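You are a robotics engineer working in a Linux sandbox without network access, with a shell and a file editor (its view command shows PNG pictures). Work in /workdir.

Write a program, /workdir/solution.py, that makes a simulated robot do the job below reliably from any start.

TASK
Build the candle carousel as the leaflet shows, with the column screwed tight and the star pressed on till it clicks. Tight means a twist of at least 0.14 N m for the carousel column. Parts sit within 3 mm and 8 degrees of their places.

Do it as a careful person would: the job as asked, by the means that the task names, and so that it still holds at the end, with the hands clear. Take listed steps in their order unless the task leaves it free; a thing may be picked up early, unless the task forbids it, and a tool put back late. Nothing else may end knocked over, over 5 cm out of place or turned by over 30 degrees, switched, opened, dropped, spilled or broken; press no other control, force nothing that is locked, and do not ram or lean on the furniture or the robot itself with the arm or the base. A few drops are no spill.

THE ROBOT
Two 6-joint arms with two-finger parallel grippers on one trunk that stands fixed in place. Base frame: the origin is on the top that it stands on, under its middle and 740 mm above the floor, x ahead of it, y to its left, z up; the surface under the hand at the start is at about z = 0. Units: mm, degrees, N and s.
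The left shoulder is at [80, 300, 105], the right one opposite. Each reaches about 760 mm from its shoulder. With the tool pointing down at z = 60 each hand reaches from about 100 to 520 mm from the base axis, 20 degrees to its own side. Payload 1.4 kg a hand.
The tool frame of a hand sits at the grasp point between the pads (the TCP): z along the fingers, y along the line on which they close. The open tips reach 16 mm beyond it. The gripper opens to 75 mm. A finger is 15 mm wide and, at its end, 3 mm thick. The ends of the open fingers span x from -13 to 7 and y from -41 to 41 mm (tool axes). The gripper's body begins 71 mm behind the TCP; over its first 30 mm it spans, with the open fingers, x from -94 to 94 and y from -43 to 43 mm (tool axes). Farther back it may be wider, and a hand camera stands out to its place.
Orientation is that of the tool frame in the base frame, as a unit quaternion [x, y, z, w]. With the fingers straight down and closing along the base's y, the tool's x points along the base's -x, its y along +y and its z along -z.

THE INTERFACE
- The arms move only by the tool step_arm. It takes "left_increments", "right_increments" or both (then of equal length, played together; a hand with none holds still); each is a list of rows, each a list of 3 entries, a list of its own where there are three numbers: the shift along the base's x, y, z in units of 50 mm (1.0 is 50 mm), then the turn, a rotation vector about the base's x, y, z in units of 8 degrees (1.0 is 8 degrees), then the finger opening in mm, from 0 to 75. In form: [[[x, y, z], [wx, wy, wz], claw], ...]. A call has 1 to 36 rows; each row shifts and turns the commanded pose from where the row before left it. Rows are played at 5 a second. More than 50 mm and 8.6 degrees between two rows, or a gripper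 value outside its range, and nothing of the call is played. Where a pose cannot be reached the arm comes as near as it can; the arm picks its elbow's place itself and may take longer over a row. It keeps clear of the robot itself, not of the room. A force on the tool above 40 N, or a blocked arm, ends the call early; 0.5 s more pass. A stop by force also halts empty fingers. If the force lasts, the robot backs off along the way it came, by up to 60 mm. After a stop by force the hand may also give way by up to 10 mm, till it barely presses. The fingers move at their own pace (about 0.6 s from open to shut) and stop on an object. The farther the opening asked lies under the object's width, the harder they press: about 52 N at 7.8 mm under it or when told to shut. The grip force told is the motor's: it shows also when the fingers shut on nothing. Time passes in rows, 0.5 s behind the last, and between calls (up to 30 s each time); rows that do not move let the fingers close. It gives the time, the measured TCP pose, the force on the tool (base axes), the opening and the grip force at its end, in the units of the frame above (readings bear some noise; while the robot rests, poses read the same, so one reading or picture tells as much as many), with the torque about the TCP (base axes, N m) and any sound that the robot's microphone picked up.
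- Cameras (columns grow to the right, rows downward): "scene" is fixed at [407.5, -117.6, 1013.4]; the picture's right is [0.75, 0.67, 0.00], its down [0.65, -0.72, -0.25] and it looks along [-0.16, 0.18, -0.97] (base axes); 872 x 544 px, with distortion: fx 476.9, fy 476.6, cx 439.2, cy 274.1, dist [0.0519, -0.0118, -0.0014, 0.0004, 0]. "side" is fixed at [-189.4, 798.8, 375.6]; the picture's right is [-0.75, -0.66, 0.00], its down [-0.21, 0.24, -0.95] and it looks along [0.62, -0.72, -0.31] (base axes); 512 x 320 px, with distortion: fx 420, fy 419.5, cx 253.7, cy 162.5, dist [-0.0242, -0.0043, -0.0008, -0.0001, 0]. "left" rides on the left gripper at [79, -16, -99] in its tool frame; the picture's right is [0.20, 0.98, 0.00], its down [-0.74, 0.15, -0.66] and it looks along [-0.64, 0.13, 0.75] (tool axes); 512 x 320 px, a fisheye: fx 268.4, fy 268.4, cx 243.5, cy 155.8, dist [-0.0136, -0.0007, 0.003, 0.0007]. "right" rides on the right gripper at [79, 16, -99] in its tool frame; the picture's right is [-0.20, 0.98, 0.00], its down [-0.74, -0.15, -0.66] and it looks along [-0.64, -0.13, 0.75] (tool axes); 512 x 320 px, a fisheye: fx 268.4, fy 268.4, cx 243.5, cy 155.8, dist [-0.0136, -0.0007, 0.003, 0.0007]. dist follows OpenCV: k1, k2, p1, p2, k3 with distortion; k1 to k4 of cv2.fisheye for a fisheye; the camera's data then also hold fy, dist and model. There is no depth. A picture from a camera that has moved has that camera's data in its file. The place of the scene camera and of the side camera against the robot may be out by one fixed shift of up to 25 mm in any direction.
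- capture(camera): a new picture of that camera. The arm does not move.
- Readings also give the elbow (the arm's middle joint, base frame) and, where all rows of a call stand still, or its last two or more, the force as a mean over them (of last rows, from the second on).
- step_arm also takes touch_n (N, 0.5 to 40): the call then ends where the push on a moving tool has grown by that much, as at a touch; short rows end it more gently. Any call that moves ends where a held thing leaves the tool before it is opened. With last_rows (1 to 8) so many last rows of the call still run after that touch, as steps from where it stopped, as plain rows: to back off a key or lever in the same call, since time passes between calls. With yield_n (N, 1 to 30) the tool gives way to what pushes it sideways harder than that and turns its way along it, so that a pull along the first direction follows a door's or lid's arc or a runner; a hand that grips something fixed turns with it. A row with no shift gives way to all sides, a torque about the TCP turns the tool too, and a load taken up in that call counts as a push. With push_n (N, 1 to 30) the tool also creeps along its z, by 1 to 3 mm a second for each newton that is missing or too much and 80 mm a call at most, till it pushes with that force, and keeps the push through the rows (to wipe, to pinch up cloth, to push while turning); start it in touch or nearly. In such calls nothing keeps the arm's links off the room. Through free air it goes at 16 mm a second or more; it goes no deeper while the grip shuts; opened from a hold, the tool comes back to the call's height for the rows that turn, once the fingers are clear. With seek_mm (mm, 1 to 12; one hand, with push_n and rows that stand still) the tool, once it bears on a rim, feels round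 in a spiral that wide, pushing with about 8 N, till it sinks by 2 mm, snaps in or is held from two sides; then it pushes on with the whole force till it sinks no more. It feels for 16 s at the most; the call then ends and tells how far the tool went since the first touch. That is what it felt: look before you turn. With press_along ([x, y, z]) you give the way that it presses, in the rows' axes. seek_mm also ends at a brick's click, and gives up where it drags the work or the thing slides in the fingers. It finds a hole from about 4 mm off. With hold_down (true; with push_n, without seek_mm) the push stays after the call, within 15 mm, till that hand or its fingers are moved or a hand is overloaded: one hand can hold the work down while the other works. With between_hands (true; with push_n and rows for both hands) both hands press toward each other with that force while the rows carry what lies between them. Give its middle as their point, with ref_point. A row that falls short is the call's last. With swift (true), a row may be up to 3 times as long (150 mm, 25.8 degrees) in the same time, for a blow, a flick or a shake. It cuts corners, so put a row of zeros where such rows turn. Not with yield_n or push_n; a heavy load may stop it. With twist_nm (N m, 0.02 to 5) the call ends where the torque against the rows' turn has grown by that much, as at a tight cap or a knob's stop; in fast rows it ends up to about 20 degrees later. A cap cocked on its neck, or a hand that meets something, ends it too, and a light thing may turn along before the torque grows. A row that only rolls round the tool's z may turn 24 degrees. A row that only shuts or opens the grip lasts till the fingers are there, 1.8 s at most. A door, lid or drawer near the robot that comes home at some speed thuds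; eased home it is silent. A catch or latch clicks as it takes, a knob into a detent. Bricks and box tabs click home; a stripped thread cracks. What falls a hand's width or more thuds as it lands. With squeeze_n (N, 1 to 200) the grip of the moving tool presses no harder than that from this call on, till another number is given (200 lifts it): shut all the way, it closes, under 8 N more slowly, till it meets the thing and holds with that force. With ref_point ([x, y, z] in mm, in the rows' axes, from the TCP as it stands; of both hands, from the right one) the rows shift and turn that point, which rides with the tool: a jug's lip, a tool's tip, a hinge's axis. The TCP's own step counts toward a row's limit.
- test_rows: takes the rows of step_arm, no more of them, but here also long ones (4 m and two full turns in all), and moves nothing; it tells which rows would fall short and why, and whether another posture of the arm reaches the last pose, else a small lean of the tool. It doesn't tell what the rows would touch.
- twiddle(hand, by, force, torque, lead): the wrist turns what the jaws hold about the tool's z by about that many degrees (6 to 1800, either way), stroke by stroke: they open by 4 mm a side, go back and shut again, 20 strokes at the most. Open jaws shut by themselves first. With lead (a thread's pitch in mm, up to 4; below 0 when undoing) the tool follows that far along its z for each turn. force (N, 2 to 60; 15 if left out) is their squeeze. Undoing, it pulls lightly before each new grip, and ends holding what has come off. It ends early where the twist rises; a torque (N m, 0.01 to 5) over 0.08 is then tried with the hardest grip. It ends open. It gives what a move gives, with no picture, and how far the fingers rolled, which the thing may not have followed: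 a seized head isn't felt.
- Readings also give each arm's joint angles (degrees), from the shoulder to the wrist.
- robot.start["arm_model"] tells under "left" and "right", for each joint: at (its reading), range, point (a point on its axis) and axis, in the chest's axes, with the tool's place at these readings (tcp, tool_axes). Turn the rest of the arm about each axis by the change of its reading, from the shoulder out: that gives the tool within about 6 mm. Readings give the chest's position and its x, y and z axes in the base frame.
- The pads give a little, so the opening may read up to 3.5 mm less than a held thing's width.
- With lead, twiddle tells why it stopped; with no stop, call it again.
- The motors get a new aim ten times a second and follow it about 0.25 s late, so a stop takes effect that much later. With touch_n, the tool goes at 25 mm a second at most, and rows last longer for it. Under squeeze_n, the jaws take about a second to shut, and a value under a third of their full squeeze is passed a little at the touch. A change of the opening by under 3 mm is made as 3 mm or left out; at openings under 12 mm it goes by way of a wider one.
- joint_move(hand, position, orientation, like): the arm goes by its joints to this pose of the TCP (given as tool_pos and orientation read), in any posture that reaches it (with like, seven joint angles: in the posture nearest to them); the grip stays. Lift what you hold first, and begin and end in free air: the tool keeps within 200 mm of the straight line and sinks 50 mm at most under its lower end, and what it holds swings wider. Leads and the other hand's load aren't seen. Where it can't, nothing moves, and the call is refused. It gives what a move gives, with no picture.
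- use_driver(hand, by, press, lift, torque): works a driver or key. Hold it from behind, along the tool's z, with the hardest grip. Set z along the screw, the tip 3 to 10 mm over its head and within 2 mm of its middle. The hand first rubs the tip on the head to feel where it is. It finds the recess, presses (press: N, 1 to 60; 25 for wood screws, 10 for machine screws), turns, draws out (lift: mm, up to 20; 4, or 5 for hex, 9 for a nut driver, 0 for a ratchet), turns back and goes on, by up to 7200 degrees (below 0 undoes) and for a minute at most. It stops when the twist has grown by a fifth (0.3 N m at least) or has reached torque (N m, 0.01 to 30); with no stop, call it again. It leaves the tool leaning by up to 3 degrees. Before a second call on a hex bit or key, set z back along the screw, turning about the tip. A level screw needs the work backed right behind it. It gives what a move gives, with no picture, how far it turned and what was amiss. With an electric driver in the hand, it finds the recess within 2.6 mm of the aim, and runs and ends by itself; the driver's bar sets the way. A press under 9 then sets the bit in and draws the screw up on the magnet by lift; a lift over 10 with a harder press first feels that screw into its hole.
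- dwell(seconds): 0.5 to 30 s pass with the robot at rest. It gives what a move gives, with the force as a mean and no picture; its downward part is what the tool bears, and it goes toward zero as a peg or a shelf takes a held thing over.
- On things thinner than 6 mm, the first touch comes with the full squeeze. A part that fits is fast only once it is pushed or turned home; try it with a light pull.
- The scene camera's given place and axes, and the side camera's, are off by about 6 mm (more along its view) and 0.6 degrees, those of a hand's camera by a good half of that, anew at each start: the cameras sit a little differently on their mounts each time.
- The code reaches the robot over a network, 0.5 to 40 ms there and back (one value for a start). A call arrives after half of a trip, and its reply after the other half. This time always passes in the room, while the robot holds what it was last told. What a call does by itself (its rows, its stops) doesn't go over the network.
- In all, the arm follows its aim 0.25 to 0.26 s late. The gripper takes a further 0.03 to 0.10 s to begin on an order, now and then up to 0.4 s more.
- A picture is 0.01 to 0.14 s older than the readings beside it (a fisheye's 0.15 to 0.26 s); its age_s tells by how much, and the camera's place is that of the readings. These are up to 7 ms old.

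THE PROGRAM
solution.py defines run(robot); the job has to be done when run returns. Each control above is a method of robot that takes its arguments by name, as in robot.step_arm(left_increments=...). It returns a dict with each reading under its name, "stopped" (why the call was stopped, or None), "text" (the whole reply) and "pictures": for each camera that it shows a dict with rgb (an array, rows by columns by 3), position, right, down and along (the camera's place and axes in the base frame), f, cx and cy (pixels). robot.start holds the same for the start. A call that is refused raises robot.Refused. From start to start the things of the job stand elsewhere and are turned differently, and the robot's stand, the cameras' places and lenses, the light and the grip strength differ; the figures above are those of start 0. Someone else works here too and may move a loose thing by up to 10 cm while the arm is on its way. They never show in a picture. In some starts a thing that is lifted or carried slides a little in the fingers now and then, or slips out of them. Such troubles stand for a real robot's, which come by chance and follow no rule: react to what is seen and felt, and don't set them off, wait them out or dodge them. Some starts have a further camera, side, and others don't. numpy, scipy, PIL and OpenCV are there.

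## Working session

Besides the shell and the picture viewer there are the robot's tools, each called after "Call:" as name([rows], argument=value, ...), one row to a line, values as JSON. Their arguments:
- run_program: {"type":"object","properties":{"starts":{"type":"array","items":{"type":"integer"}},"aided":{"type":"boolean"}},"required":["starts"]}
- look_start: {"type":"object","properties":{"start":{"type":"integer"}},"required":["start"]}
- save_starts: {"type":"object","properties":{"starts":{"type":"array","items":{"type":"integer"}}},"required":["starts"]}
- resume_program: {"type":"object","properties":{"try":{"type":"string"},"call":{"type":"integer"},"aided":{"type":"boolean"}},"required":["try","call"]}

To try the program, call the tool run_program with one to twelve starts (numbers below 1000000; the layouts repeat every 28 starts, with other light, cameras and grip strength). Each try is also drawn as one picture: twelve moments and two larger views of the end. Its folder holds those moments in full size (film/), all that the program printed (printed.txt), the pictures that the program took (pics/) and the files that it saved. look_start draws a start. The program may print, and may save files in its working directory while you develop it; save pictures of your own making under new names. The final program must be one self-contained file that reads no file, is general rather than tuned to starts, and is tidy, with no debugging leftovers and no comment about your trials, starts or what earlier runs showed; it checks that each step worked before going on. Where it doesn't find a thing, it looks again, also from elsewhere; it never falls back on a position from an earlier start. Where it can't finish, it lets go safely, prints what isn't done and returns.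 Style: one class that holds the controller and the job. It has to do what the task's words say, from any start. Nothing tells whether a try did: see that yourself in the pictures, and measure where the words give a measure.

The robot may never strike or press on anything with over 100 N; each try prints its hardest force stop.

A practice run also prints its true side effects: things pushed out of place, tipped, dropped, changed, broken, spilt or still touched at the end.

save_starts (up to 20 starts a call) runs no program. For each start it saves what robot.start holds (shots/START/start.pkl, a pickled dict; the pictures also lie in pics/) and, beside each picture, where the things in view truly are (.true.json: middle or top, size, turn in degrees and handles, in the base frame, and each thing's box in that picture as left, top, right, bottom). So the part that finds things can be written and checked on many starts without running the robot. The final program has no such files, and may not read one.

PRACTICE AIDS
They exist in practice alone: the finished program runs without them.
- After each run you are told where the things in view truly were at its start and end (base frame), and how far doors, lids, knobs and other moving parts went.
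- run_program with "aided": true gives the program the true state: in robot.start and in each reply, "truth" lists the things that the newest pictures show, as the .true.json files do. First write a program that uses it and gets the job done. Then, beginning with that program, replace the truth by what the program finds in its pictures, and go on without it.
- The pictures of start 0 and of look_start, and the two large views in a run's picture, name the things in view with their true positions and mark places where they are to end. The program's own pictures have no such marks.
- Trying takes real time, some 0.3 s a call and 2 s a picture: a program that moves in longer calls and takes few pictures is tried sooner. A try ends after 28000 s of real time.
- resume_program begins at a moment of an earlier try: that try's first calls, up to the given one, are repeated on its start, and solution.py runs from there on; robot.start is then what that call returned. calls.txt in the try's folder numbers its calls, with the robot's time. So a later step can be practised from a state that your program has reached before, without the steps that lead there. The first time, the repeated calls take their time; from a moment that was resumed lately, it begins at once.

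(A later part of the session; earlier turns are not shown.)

```bash
cd /workdir; wc -l src/*.py; cat mk.sh final.sh
```

```text
   360 src/a_geometry.py
   144 src/b_parts.py
   256 src/c_see.py
   303 src/d_move.py
   298 src/e_find.py
   526 src/f_job.py
  1887 total
#!/bin/bash
cd /workdir; cat src/[a-f]_*.py dev/devhooks.py dev/$1.py > solution.py; python -m py_compile solution.py
#!/bin/bash
cd /workdir; cat src/[a-f]_*.py > solution.py; python -m py_compile solution.py
```

```bash
cd /workdir; cat src/f_job.py
```

```text
    # ------------------------------------------------------------ planning

    def drawn_back(self):
        """The step from a grip to where the hand comes from and goes to; a shorter one will do after a trouble."""
        return frame(-UP * (30 if self.troubles else 45))

    def grip_costs(self, hand, part, poses, around, lift, mask, askew=0):
        """The cost of each grip (where the mask is set) on a part at each pose, with the way to and from it."""
        tools = poses[:, None] @ grips(part.kind, askew)[mask]
        rows = np.stack([tools, tools @ self.drawn_back(), frame(lift * UP) @ tools], 2)
        costs = np.full((len(poses),) + mask.shape, np.inf)
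        if mask.any():
            opened = self.strain(hand, rows, around, part.kind.width + 18, low=True)
            fit = np.isfinite(opened)
            opened[fit] += self.strain(hand, tools[fit][:, None], around, part.kind.width, low=True, spare=3) / 20
            costs[:, mask] = opened
        return self.varied(costs)

    @staticmethod
    def alike(costs, period):
        """Each grip's least cost when the part may be turned about its axis by its period."""
        return np.tile(costs.reshape(*costs.shape[:-1], -1, period // 15).min(-2), 360 // period)

    def plan(self, part, seat):
        """Chooses a hand and a grip that bring a part to its seat, or else to a stop from where one can."""
        fit, loose, plans, ends = fitting(part.kind), not self.entered(part, seat), [], []
        here, period = self.pose(part)[None], part.kind.period if loose else 360
        seats = self.pose(seat.host) @ seat.poses if loose else self.place_of(part, seat)[None]
        skews, best_skews = np.array([0] if part.parent else [0, -14, 14, -28, 28]), {}
        for hand in self.hands:
            around = self.surroundings(hand, [part], self.folded(self.other(hand)))
            taking = [self.grip_costs(hand, part, here, around, 30 * loose, fit & fitting(part.kind, askew), askew)[0]
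                      + abs(askew) / 2 for askew in skews]
            taking, best_skews[hand.side] = np.min(taking, 0), skews[np.argmin(taking, 0)]
            giving = self.grip_costs(hand, part, seats, around, seat.above * loose, fit)
            giving = self.alike(giving + seat.costs[:len(seats), None, None], period).min(0)
            giving += seat.tilt_costs[:, None] + 1.5 * self.troubles.count(hand)
            plans.append((taking + giving, hand, None))
            ends.append((hand, around, taking, giving))
        if min(plan[0].min() for plan in plans) > 7:
            stops = self.stops(part) if loose else seats @ turn(np.arange(-75, 76, 15))
            onward = np.min([(self.grip_costs(hand, part, stops, around, 30 * loose, fit & np.isfinite(giving)) + giving).min((1, 2))
                             for hand, around, _, giving in ends], 0)
            for hand, around, taking, _ in ends:
                useful = fit & np.isfinite(self.alike(taking, period))
                leaving = self.alike(self.grip_costs(hand, part, stops, around, 30 * loose, useful), period)
                plans += [(rest + (taking + costs) / 3 + 3, hand, stop) for rest, costs, stop in zip(onward, leaving, stops)]
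        costs, hand, stop = min(plans, key=lambda plan: plan[0].min())
        if np.isinf(costs.min()):
            raise RuntimeError(f"no grip brings the {part.name} to its place")
        best = np.unravel_index(costs.argmin(), costs.shape)
        return hand, grips(part.kind, best_skews[hand.side][best])[best], stop

    def stops(self, part):
        """Free places on the mat where a part can be put down, upright or lying as it does."""
        body, mat = part.kind.body, self.pose(self.mat)
        dice = np.random.default_rng(1)
        lying = min(part.kind.rests, key=lambda tilt: abs(np.cos(tilt * RAD) - self.pose(part)[2, 2]))
        tilts = dice.choice([part.kind.rests[0], lying, lying], 600)
        poses = turn(dice.uniform(0, 360, 600)) @ turn(tilts, (1, 0, 0)) @ frame(-body.middle)
        poses[:, :3, 3] += carry(mat, dice.uniform((-390, -140, 8), (390, 140, 8), (600, 3)))
        poses[:, 2, 3] += mat[2, 3] + 8 - carry(poses, body.skin)[..., 2].min(1)
        skins = carry(poses, body.skin[::5])
        free = self.surroundings(self.left, [part]).tree.query(skins, distance_upper_bound=40)[0].min(1) > 25
        free &= (abs(carry(inv(mat), skins)[..., :2]) < (385, 135)).all((1, 2))
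        free &= norm(poses[:, :2, 3] - self.pose(self.dish)[:2, 3]) > 110
        return poses[free][:100]

    def turned_to_suit(self, hand, poses, lift, costs=0.0):
        """Of the poses in which the held part may be put down, the one that suits the arm best."""
        part = hand.held
        poses = poses @ turn(np.arange(0, 360, part.kind.period))[:, None]
        tools = poses @ inv(part.local)
        rows = np.stack([tools, tools @ self.drawn_back(), frame(lift * UP) @ tools], 2)
        around = self.surroundings(hand, other_at=self.folded(self.other(hand)))
        costs = costs + self.strain(hand, rows, around, part.kind.width + 16, low=True, spare=2)
        return poses.reshape(-1, 4, 4)[costs.argmin()] if np.isfinite(costs.min()) else None

    # ------------------------------------------------------------ handling

    def pick(self, hand, part, grip):
        """Takes a part, looking at it on the way in."""
        self.park(self.other(hand))
        self.grip(hand, part.kind.width + 18)
        self.travel(hand, self.angles(hand, self.pose(part) @ grip @ self.drawn_back()))
        self.look([hand], part, search=[part])
        tools = self.pose(part) @ grip @ frame(-np.outer((4, 25), UP))
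        if np.isinf(self.strain(hand, tools[None], self.surroundings(hand, [part]), hand.opening, low=True, spare=2)[0]):
            raise RuntimeError(f"the {part.name} needs another grip")
        self.slide(hand, self.pose(part) @ grip @ frame(-16 * UP))
        self.look([hand], part)
        self.slide(hand, self.pose(part) @ grip @ frame(-3 * UP), 4)
        self.home_in(hand, part, grip)
        self.grip(hand, 0, squeeze_n=20)
        self.take_over(hand, part)

    def lift(self, hand):
        self.slide(hand, frame(30 * UP) @ self.pose(hand), 5)
        self.check_hold(hand)
        self.look([hand], hand.held)

    def home_in(self, hand, part, grip):
        """Trims the open hand into a grip."""
        weights = np.diag(1 / np.array([1.3, 1.3, 1.1, 2, 2, 2]))
        for _ in range(3):
            self.trim(hand, self.angles(hand, self.pose(part) @ grip), PAD, weights)
            self.look([hand], part)
            if norm(carry(self.pose(hand), PAD) - carry(self.pose(part) @ grip, PAD)) < 2.2:
                return

    def take_over(self, hand, part):
        """Takes a part as held: the pads have drawn its axis into their middle plane."""
        if not self.between_pads(hand, part):
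            raise RuntimeError(f"the {hand.name} has missed the {part.name}")
        hand.held = part
        self.attach(part, hand, self.pose(part))
        axis, origin = part.local[:3, 2], part.local[:3, 3]
        middle = origin + axis * ((PAD - origin) @ axis)
        part.local = frame(middle * (1, 0, 1), swing(axis, unit(axis * (1, 0, 1)))) @ frame(-middle) @ part.local
        self.loosen(part, (1, 0.3, 1, 0.7, 2, 2), PAD, afresh=True)

    @staticmethod
    def between_pads(hand, part):
        return -4.5 < hand.gap - part.kind.width < 1.3

    def check_hold(self, hand):
        if not self.between_pads(hand, hand.held):
            raise RuntimeError(f"the {hand.held.name} has slipped from the {hand.name}")

    def release(self, hand, host=None):
        """Opens the fingers and draws them back."""
        part, hand.held = hand.held, None
        self.attach(part, host, self.pose(part))
        self.grip(hand, part.kind.width + 16)
        self.slide(hand, self.pose(hand) @ self.drawn_back() @ frame(3 * UP), 6)

    def put_down(self, hand, stops):
        """Sets the held part down on the mat, at the best of some places."""
        part, stop = hand.held, self.turned_to_suit(hand, stops, 30)
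        if stop is None:
            raise RuntimeError(f"no place to put the {part.name} down")
        self.travel(hand, self.angles(hand, frame(30 * UP) @ stop @ inv(part.local)))
        self.look([hand], part)
        self.check_hold(hand)
        self.slide(hand, frame(7 * UP) @ stop @ inv(part.local))
        self.slide(hand, frame(-3 * UP) @ stop @ inv(part.local), 2.5, free=False)
        self.release(hand)
        self.lay(part, self.pose(part))
        self.look([hand], part)

    def place_of(self, part, seat):
        """The pose on a seat that is nearest to a part's."""
        T = self.pose(part)
        places = [unspun(part.kind, place, T) for place in self.pose(seat.host) @ seat.poses]
        return min(places, key=lambda place: norm(place[:3, 3] - T[:3, 3]) - 30 * place[:3, 0] @ T[:3, 0])

    def aim_of(self, hand, seat, height):
        """The hand's pose that has its part so high over the seat."""
        return self.place_of(hand.held, seat) @ frame(height * UP) @ inv(hand.held.local)

    def offset(self, part, seat):
        """Where a part's foot is against its seat."""
        return (inv(self.place_of(part, seat)) @ self.pose(part))[:3, 3]

    def entered(self, part, seat):
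        offset = self.offset(part, seat)
        return -15 < offset[2] < seat.entry - 2.5 and norm(offset[:2]) < (2.5 if offset[2] > seat.entry - 5 else 5)

    def line_up(self, hand, seat):
        """Trims the hand till the shoulder alone would lower its part into the seat's mouth.

        Only two cameras tell how deep the part sits in the hand, so it is searched for anew at first.
        After each miss it aims a little to another side.
        """
        part, ahead = hand.held, unit((self.pose(hand) - self.pose(hand.eye))[:2, 3])
        aside = frame((*DITHER[part.misses % len(DITHER)] @ [ahead, ahead[::-1] * (-1, 1)], 0))
        for step in range(14):
            self.loosen(part, (0.3, 0.1, 0.3, 0.15, 0.4, 0.3), PAD)
            self.look(self.hands, seat.host, part, search=[] if step else [part])
            self.check_hold(hand)
            goal = self.angles(hand, aside @ self.aim_of(hand, seat, seat.entry - 0.5))
            mouth = carry(part.local, seat.mouth * UP)
            arc = jacobian(hand.arm, goal, carry(forward(hand.arm, goal)[0], mouth))[:3, 1]
            goal[1] += 7 / arc[2]
            weights = np.eye(6)
            weights[:2, 2] = -arc[:2] / arc[2]
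            weights /= np.array([0.75, 0.75, 2.5, 1.4, 1.4, 2.5])[:, None]
            if not self.trim(hand, goal, mouth, weights, 10):
                return arc[2]
        raise RuntimeError(f"the {part.name} does not come into line")

    def come_over(self, hand, seat):
        """Brings the held part over its seat, and the other hand's camera to the side of it."""
        part = hand.held
        lift, back = grid((20, 0, 45), (70, 45, 20, 0)).T
        for near in (False, True):
            pose = self.turned_to_suit(hand, self.pose(seat.host) @ seat.poses, seat.above, seat.costs)
            if pose is None:
                raise RuntimeError(f"the {part.name} sits badly in the {hand.name}")
            chosen, tool = inv(self.pose(seat.host)) @ pose, pose @ inv(part.local)
            if not near:
                tools = frame(np.outer(seat.above + lift, UP)) @ tool @ frame(-np.outer(back, UP))
                costs = self.strain(hand, tools[:, None], self.surroundings(hand), load=self.load(hand), wish=30)
                self.travel(hand, self.angles(hand, tools[np.argmin(costs - back / 40)]))
                self.check_hold(hand)
                self.look([hand], part)
        self.stand_by(hand, seat, pose)
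        self.travel(hand, self.angles(hand, frame(seat.above * UP) @ self.pose(seat.host) @ chosen @ inv(part.local)))

    def stand_by(self, hand, seat, pose):
        """Lets the other hand watch the seat, across the working hand's line of sight."""
        other, tool = self.other(hand), pose @ inv(hand.held.local)
        way = np.vstack([self.angles(hand, np.array([frame(seat.above * UP) @ tool, tool, tool @ frame(-50 * UP)])), hand.q])
        target = carry(pose, (max(seat.entry - 20, seat.entry / 2) + seat.mouth) * UP)
        sight = target - (frame(seat.entry * UP) @ tool @ hand.eye.local)[:3, 3]
        self.watch(other, target, (220, 260, 300), (18, 30, 8, 42), sight, way, [seat.host])
        self.review(self.hands, self.dish, seat.host, hand.held)

    def review(self, hands, *wanted, search=()):
        """Looks at the carousel after a touch.

        A part may have given in the fingers, the dish may have shifted, and the yoke rocks and spins freely.
        """
        self.loosen(self.dish, (0.8, 0.8, 0.05, 0.15, 0.15, 0.7))
        for thing in self.things:
            if self.rides_on(thing.parent, self.column):
                self.loosen(thing, (0.2, 0.2, 0.1, 1, 1, 2))
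            elif thing.parent in self.hands:
                self.loosen(thing, (0.7, 0.2, 0.7, 0.5, 1.5, 1), PAD)
        spinning = [thing for thing in wanted if thing is self.yoke and thing.parent is self.column]
        self.look(hands, *wanted, search=[*spinning, *search])

    def enter(self, hand, seat):
        """Lowers the held part into the mouth of its seat."""
        part, rate = hand.held, self.line_up(hand, seat)
        drop = self.offset(part, seat)[2] - seat.entry + 3
        path = list(hand.q + np.outer(np.linspace(0.25, 1, 4), (0, -drop / rate, 0, 0, 0, 0)))
        deeper = [self.angles(hand, self.aim_of(hand, seat, seat.entry - depth)) for depth in (3, 5, 7, 9)]
        self.follow(hand, path + [path[-1] + q - deeper[0] for q in deeper[1:]], free=False)
        if seat.host is not self.yoke:
            self.press(hand, carry(part.local, seat.mouth * UP), (3, 5, 8), lambda: self.offset(part, seat)[2] < seat.entry - 4)
        self.review(self.hands, seat.host, part)

    def lower(self, hand, seat):
        """Guides a part down to its seat for as long as it is seen to have entered.

        A bell takes the yoke round to its proper place, but stays short of bearing on it, which could
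        throw the other bell off.
        """
        part, before, rocking = hand.held, np.inf, seat.host is self.yoke
        turning, depth = (self.yoke, 1.5) if rocking else (part, -3)
        for step in range(9):
            self.check_hold(hand)
            height, T = self.offset(part, seat)[2], self.pose(turning)
            twist = angle(T[:3, 2], T[:3, 0], self.place_of(turning, turning.seat)[:3, 0])
            down = (step or rocking) and (height < depth + 4.5 or before - 0.5 < height < 6)
            if down and abs(twist) < 2 or not self.entered(part, seat):
                return
            stuck = height > max(before - 1, 6)
            aim, before = self.aim_of(hand, seat, height - 25 if height > 32 else depth), height
            self.slide(hand, T @ turn(twist * rocking) @ inv(T) @ aim, 3, free=False)
            self.review(self.hands, seat.host, part, search=[part] if stuck else [])

    def insert(self, hand, seat):
        """Gets the held part down on its seat, lifting it off again after a miss."""
        part = hand.held
        for _ in range(5):
            if not self.entered(part, seat):
                self.enter(hand, seat)
            self.lower(hand, seat)
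            if self.entered(part, seat):
                return
            part.misses += 1
            self.slide(hand, self.aim_of(hand, seat, seat.entry + 12), 4, free=False)
            self.review(self.hands, seat.host, part)
        raise RuntimeError(f"the {part.name} does not go in")

    def fetch(self, part, seat):
        """Gets a part into a hand that can bring it to its seat."""
        for _ in range(4):
            hand, grip, stop = self.plan(part, seat)
            self.worker, loose = hand, not self.entered(part, seat)
            self.pick(hand, part, grip)
            if loose:
                self.lift(hand)
            if stop is None:
                return hand
            if loose:
                self.put_down(hand, stop[None])
            else:
                self.slide(hand, stop @ inv(part.local), 4, free=False)
                self.release(hand, seat.host)
                self.look([hand], part)
        raise RuntimeError(f"the {part.name} can't be brought to its place")

    # ------------------------------------------------------------ screwing and pressing

    def circle(self, hand, column, by, down=0.0, **options):
        """Takes the hand round the column's axis, bearing down a little."""
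        T, t = self.pose(column), eased(int(abs(by) / 4.5) + 2)
        tools = frame(-np.outer(np.minimum(4 * t, 1) * down, UP)) @ T @ turn(by * t) @ inv(T) @ self.pose(hand)
        return self.follow(hand, self.angles(hand, tools), **options)

    def sweep(self, hand, column):
        """How far the hand can go round the column, to the left and to the right."""
        T, turns = self.pose(column), np.arange(-120, 121, 5)
        tools = T @ turn(turns) @ inv(T) @ self.pose(hand)
        costs = self.strain(hand, tools[:, None], self.surroundings(hand, [column]), 45)
        blocked = np.r_[-125, turns[(costs > 3.5) | (self.angles(hand, tools)[:, 2] < 55)], 125]
        return blocked[blocked > 0].min() - 5, blocked[blocked < 0].max() + 5

    def centre(self, column):
        """The thread keeps the column upright in the middle of the dish; only its height is open."""
        column.local = frame(column.local[2, 3] * UP)
        self.loosen(column, (0.2, 0.2, 0.7, 0.2, 0.2, 0.01), afresh=True)

    def regrip(self, hand, column, grip, squeeze):
        """Lets the column go, goes back round it and takes it anew; returns the turn that is then free."""
        self.grip(hand, column.kind.width + 18)
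        self.centre(column)
        self.loosen(self.dish, (1.5, 1.5, 0.05, 0.1, 0.1, 3))
        back, forth = self.sweep(hand, column)
        self.circle(hand, column, back - max(back - forth - 125, 0) / 2)
        self.look(self.hands, self.dish, column, search=[self.dish])
        inside_column = inv(self.pose(column)) @ self.pose(hand)
        grip = turn(angle(UP, grip[:3, 1], inside_column[:3, 1])) @ grip
        self.trim(hand, self.angles(hand, self.pose(column) @ grip), PAD, np.diag(1 / np.array([1.5, 1.5, 3, 2, 2, 2])))
        self.grip(hand, 0, squeeze_n=squeeze)
        if not self.between_pads(hand, column):
            raise RuntimeError(f"the column is not in the {hand.name}")
        return min(-self.sweep(hand, column)[1], 125)

    def screw(self, hand, column):
        """Runs the column down its stud with a light grip, then tightens it till the twist is measured."""
        grip, hand.held = min(grips(column.kind)[:, 0], key=lambda T: norm(T[2, :3] - column.local[:3, 2])), None
        self.attach(column, self.dish, self.pose(column))
        for _ in range(30):
            free = self.regrip(hand, column, grip, 16)
            if column.local[2, 3] < 14.9:
                break
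            self.circle(hand, column, -free, 4, free=False)
        for _ in range(6):
            self.grip(hand, 0, squeeze_n=36)
            twists = []
            for _ in range(int(free / 7)):
                self.circle(hand, column, -7, 6, free=False)
                twists.append(hand.torque[2])
                if len(twists) >= 5 and np.mean(twists[-5:]) > 0.2:
                    hand.held = column
                    self.attach(column, hand, self.pose(column))
                    self.fastened.append(column)
                    return
            free = self.regrip(hand, column, grip, 36)
        raise RuntimeError("the column does not get tight")

    def click(self, hand, star):
        """Presses the star straight down, ever harder, till it clicks."""
        self.park(self.other(hand))
        self.grip(hand, 0, squeeze_n=200)
        self.press(hand, star.local[:3, 3], range(4, 37, 3), lambda: self.clicks)
        self.follow(hand, [hand.q], free=False)
        if self.clicks:
            self.fastened.append(star)

    # ------------------------------------------------------------ the job

    def vacant(self, part, host, places):
        """The places on a host that no other thing has taken; only the part's own if it is at one."""
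        def at(thing, place):
            return norm((inv(self.pose(host) @ place) @ self.pose(thing))[:2, 3]) < 8 and not thing.lost
        others = [thing for thing in self.things if thing.kind is part.kind and thing is not part and thing.parent is host]
        places = [place for place in places if not any(at(thing, place) for thing in others)]
        return [place for place in places if at(part, place)] or places

    def seat_of(self, part):
        """A part's seat as the leaflet shows it: the yoke between the cups, the vanes and the star in line with it.

        The yoke had best point toward an arm, which can then take the star by its faces.
        """
        if part is self.column:
            return seat_on(self.dish, frame(18 * UP), 8, tilts=(50, 60, 66))
        if part in self.candles:
            cups = self.vacant(part, self.dish, frame([(x, y, 8) for x, y in CUPS]))
            distances = norm((self.pose(self.dish) @ cups)[:, :3, 3] - self.left.arm.points[0])
            return seat_on(self.dish, cups[distances.argmax()], 18)
        if part in self.bells:
            return seat_on(self.yoke, self.vacant(part, self.yoke, frame([(50.5, 0, 6.7), (-50.5, 0, 6.7)])), 11.3, 11)
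        if part is self.yoke:
            bars, T = frame(100 * UP) @ turn((0, 90)), self.pose(self.column)
            slants = np.array([min(abs(wrap(angle(UP, bar[:3, 0], T[:3, 3] - hand.arm.points[0]), 180))
                                   for hand in self.hands) for bar in T @ bars])
            return seat_on(self.column, bars, 78, costs=(slants / 36) ** 6 - (slants.min() / 36) ** 6)
        if part is self.star:
            bar = inv(self.pose(self.column)) @ self.place_of(self.yoke, self.yoke.seat)
            if part.kind is KINDS["star by its faces"]:
                return seat_on(self.column, frame(68.5 * UP) @ bar, 9.5, tilts=(35, 48, 74))
            spins = np.array([0, -15, 15, -30, 30])
            return seat_on(self.column, frame(72 * UP) @ bar @ turn(spins), 6, tilts=(-20, 80, 90), costs=abs(spins) / 25)
        height = 120 if part is self.collar else 142
        return seat_on(self.column, frame(height * UP), 178 - height)

    def mount(self, part):
        """Brings a part from wherever it is onto its seat, fastens it if it has to be, and lets it go."""
        host = self.seat_of(part).host
        for thing in (self.dish, host):
            if thing.lost:
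                self.find(thing)
        hand = part.parent if part.parent in self.hands else None
        if not hand:
            self.find(part)
            if part is self.star:
                part.kind = KINDS["star by its faces" if part.parent is self.column else "star"]
                self.clicks *= part.parent is self.column
        seat = part.seat = self.seat_of(part)
        if not self.fault(part):
            return
        hand = hand or self.fetch(part, seat)
        if self.entered(part, seat):
            self.stand_by(hand, seat, self.place_of(part, seat))
        else:
            self.come_over(hand, seat)
        self.insert(hand, seat)
        if part is self.column:
            self.screw(hand, part)
        if part.kind is KINDS["star by its faces"]:
            self.click(hand, part)
        self.release(hand, seat.host)
        if part is self.column:
            self.centre(part)
            seat.poses[0] = part.local
        else:
            self.loosen(part, (1, 1, 1.5, 1, 1, 3 * (part.kind.period > 15) + 0.01), afresh=True)
        self.loosen(self.dish, (2, 2, 0.05, 0.1, 0.1, 4))
        self.review(self.hands, seat.host, part)

    def fault(self, part):
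        """What is wrong with a part, if anything."""
        if part.lost or not part.seat or part.parent is not part.seat.host or not self.entered(part, part.seat):
            return "is not mounted"
        if part in (self.column, self.star) and part not in self.fastened:
            return "is not fast"
        misfit = inv(self.place_of(part, part.seat)) @ self.pose(part)
        if norm(misfit[:3, 3]) > 2.6 or (abs(rotvec(misfit[:3, :3])) > (6, 6, 4.5)).any():
            return "does not sit true"
        return None

    def back_off(self, put_down):
        """Frees the hands after some trouble. A part that has slipped out may be on its seat or on the table."""
        for hand in self.hands:
            part = hand.held
            if part and not self.between_pads(hand, part):
                hand.held, part.lost = None, True
                if norm(self.offset(part, part.seat)[:2]) < 6:
                    self.attach(part, part.seat.host, self.place_of(part, part.seat))
                else:
                    self.lay(part, frame((*self.pose(part)[:2, 3], 8)))
            if not hand.held and not hand.opening:
                self.grip(hand, min(hand.gap + 16, 75))
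            if hand.held and put_down and not self.entered(part, part.seat):
                self.park(self.other(hand))
                self.put_down(hand, self.stops(part))

    def complete(self, part):
        """Works on a part till it sits as it should, or the attempts are used up."""
        self.worker, self.troubles = None, []
        while self.fault(part) and part.attempts < 9:
            part.attempts += 1
            try:
                if self.troubles:
                    self.back_off(len(self.troubles) % 2 == 0)
                self.mount(part)
            except Exception as trouble:
                print(f"{part.name}: {trouble}")
                self.troubles.append(self.worker)
        if self.fault(part) == "is not mounted" or any(hand.held for hand in self.hands):
            raise RuntimeError(f"the {part.name} can't be mounted")

    def inspect(self, parts):
        """Looks the carousel over from both sides."""
        for hand in self.hands:
            self.park(self.other(hand))
            if self.watch(hand, carry(self.pose(self.column), 90 * UP), (330, 380, 280), (22, 32, 12), without=parts):
                with suppress(RuntimeError):
                    self.review([hand], self.dish, *parts[::-1])

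    def build(self):
        """Takes the leaflet's steps in their order, and puts right what a later step has upset."""
        self.survey()
        self.candles.sort(key=lambda candle: self.pose(candle)[1, 3])
        begun = []
        for step in ([self.column], self.candles, [self.yoke], self.bells, [self.collar], [self.wheel], [self.star]):
            begun += step
            for part in step + begun:
                self.complete(part)
            if begun[-1] in (self.bells[-1], self.star):
                self.inspect(begun)
                for part in begun:
                    self.complete(part)

    def let_go(self, hand):
        """Leaves what a hand still holds on its seat or on the mat, and folds the arm away."""
        with suppress(Exception):
            self.back_off(True)
        with suppress(Exception):
            if hand.held:
                seat = hand.held.seat
                if not self.entered(hand.held, seat):
                    lowest = carry(self.pose(hand.held), hand.held.kind.body.skin)[:, 2].min()
                    self.slide(hand, frame((4 - lowest) * UP) @ self.pose(hand), free=False, touch_n=8)
                self.release(hand, seat.host if self.entered(hand.held, seat) else None)
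        with suppress(Exception):
            self.park(hand)

    def run(self):
        try:
            self.build()
        except Exception as trouble:
            print(f"Stopped: {trouble}")
        for hand in self.hands:
            self.let_go(hand)
        faults = [f"the {part.name} {self.fault(part)}" for part in self.things if part.kind.hold and self.fault(part)]
        print("Not done: " + ", ".join(faults) if faults else "The carousel is built.")


def run(robot):
    CarouselBuilder(robot).run()
```

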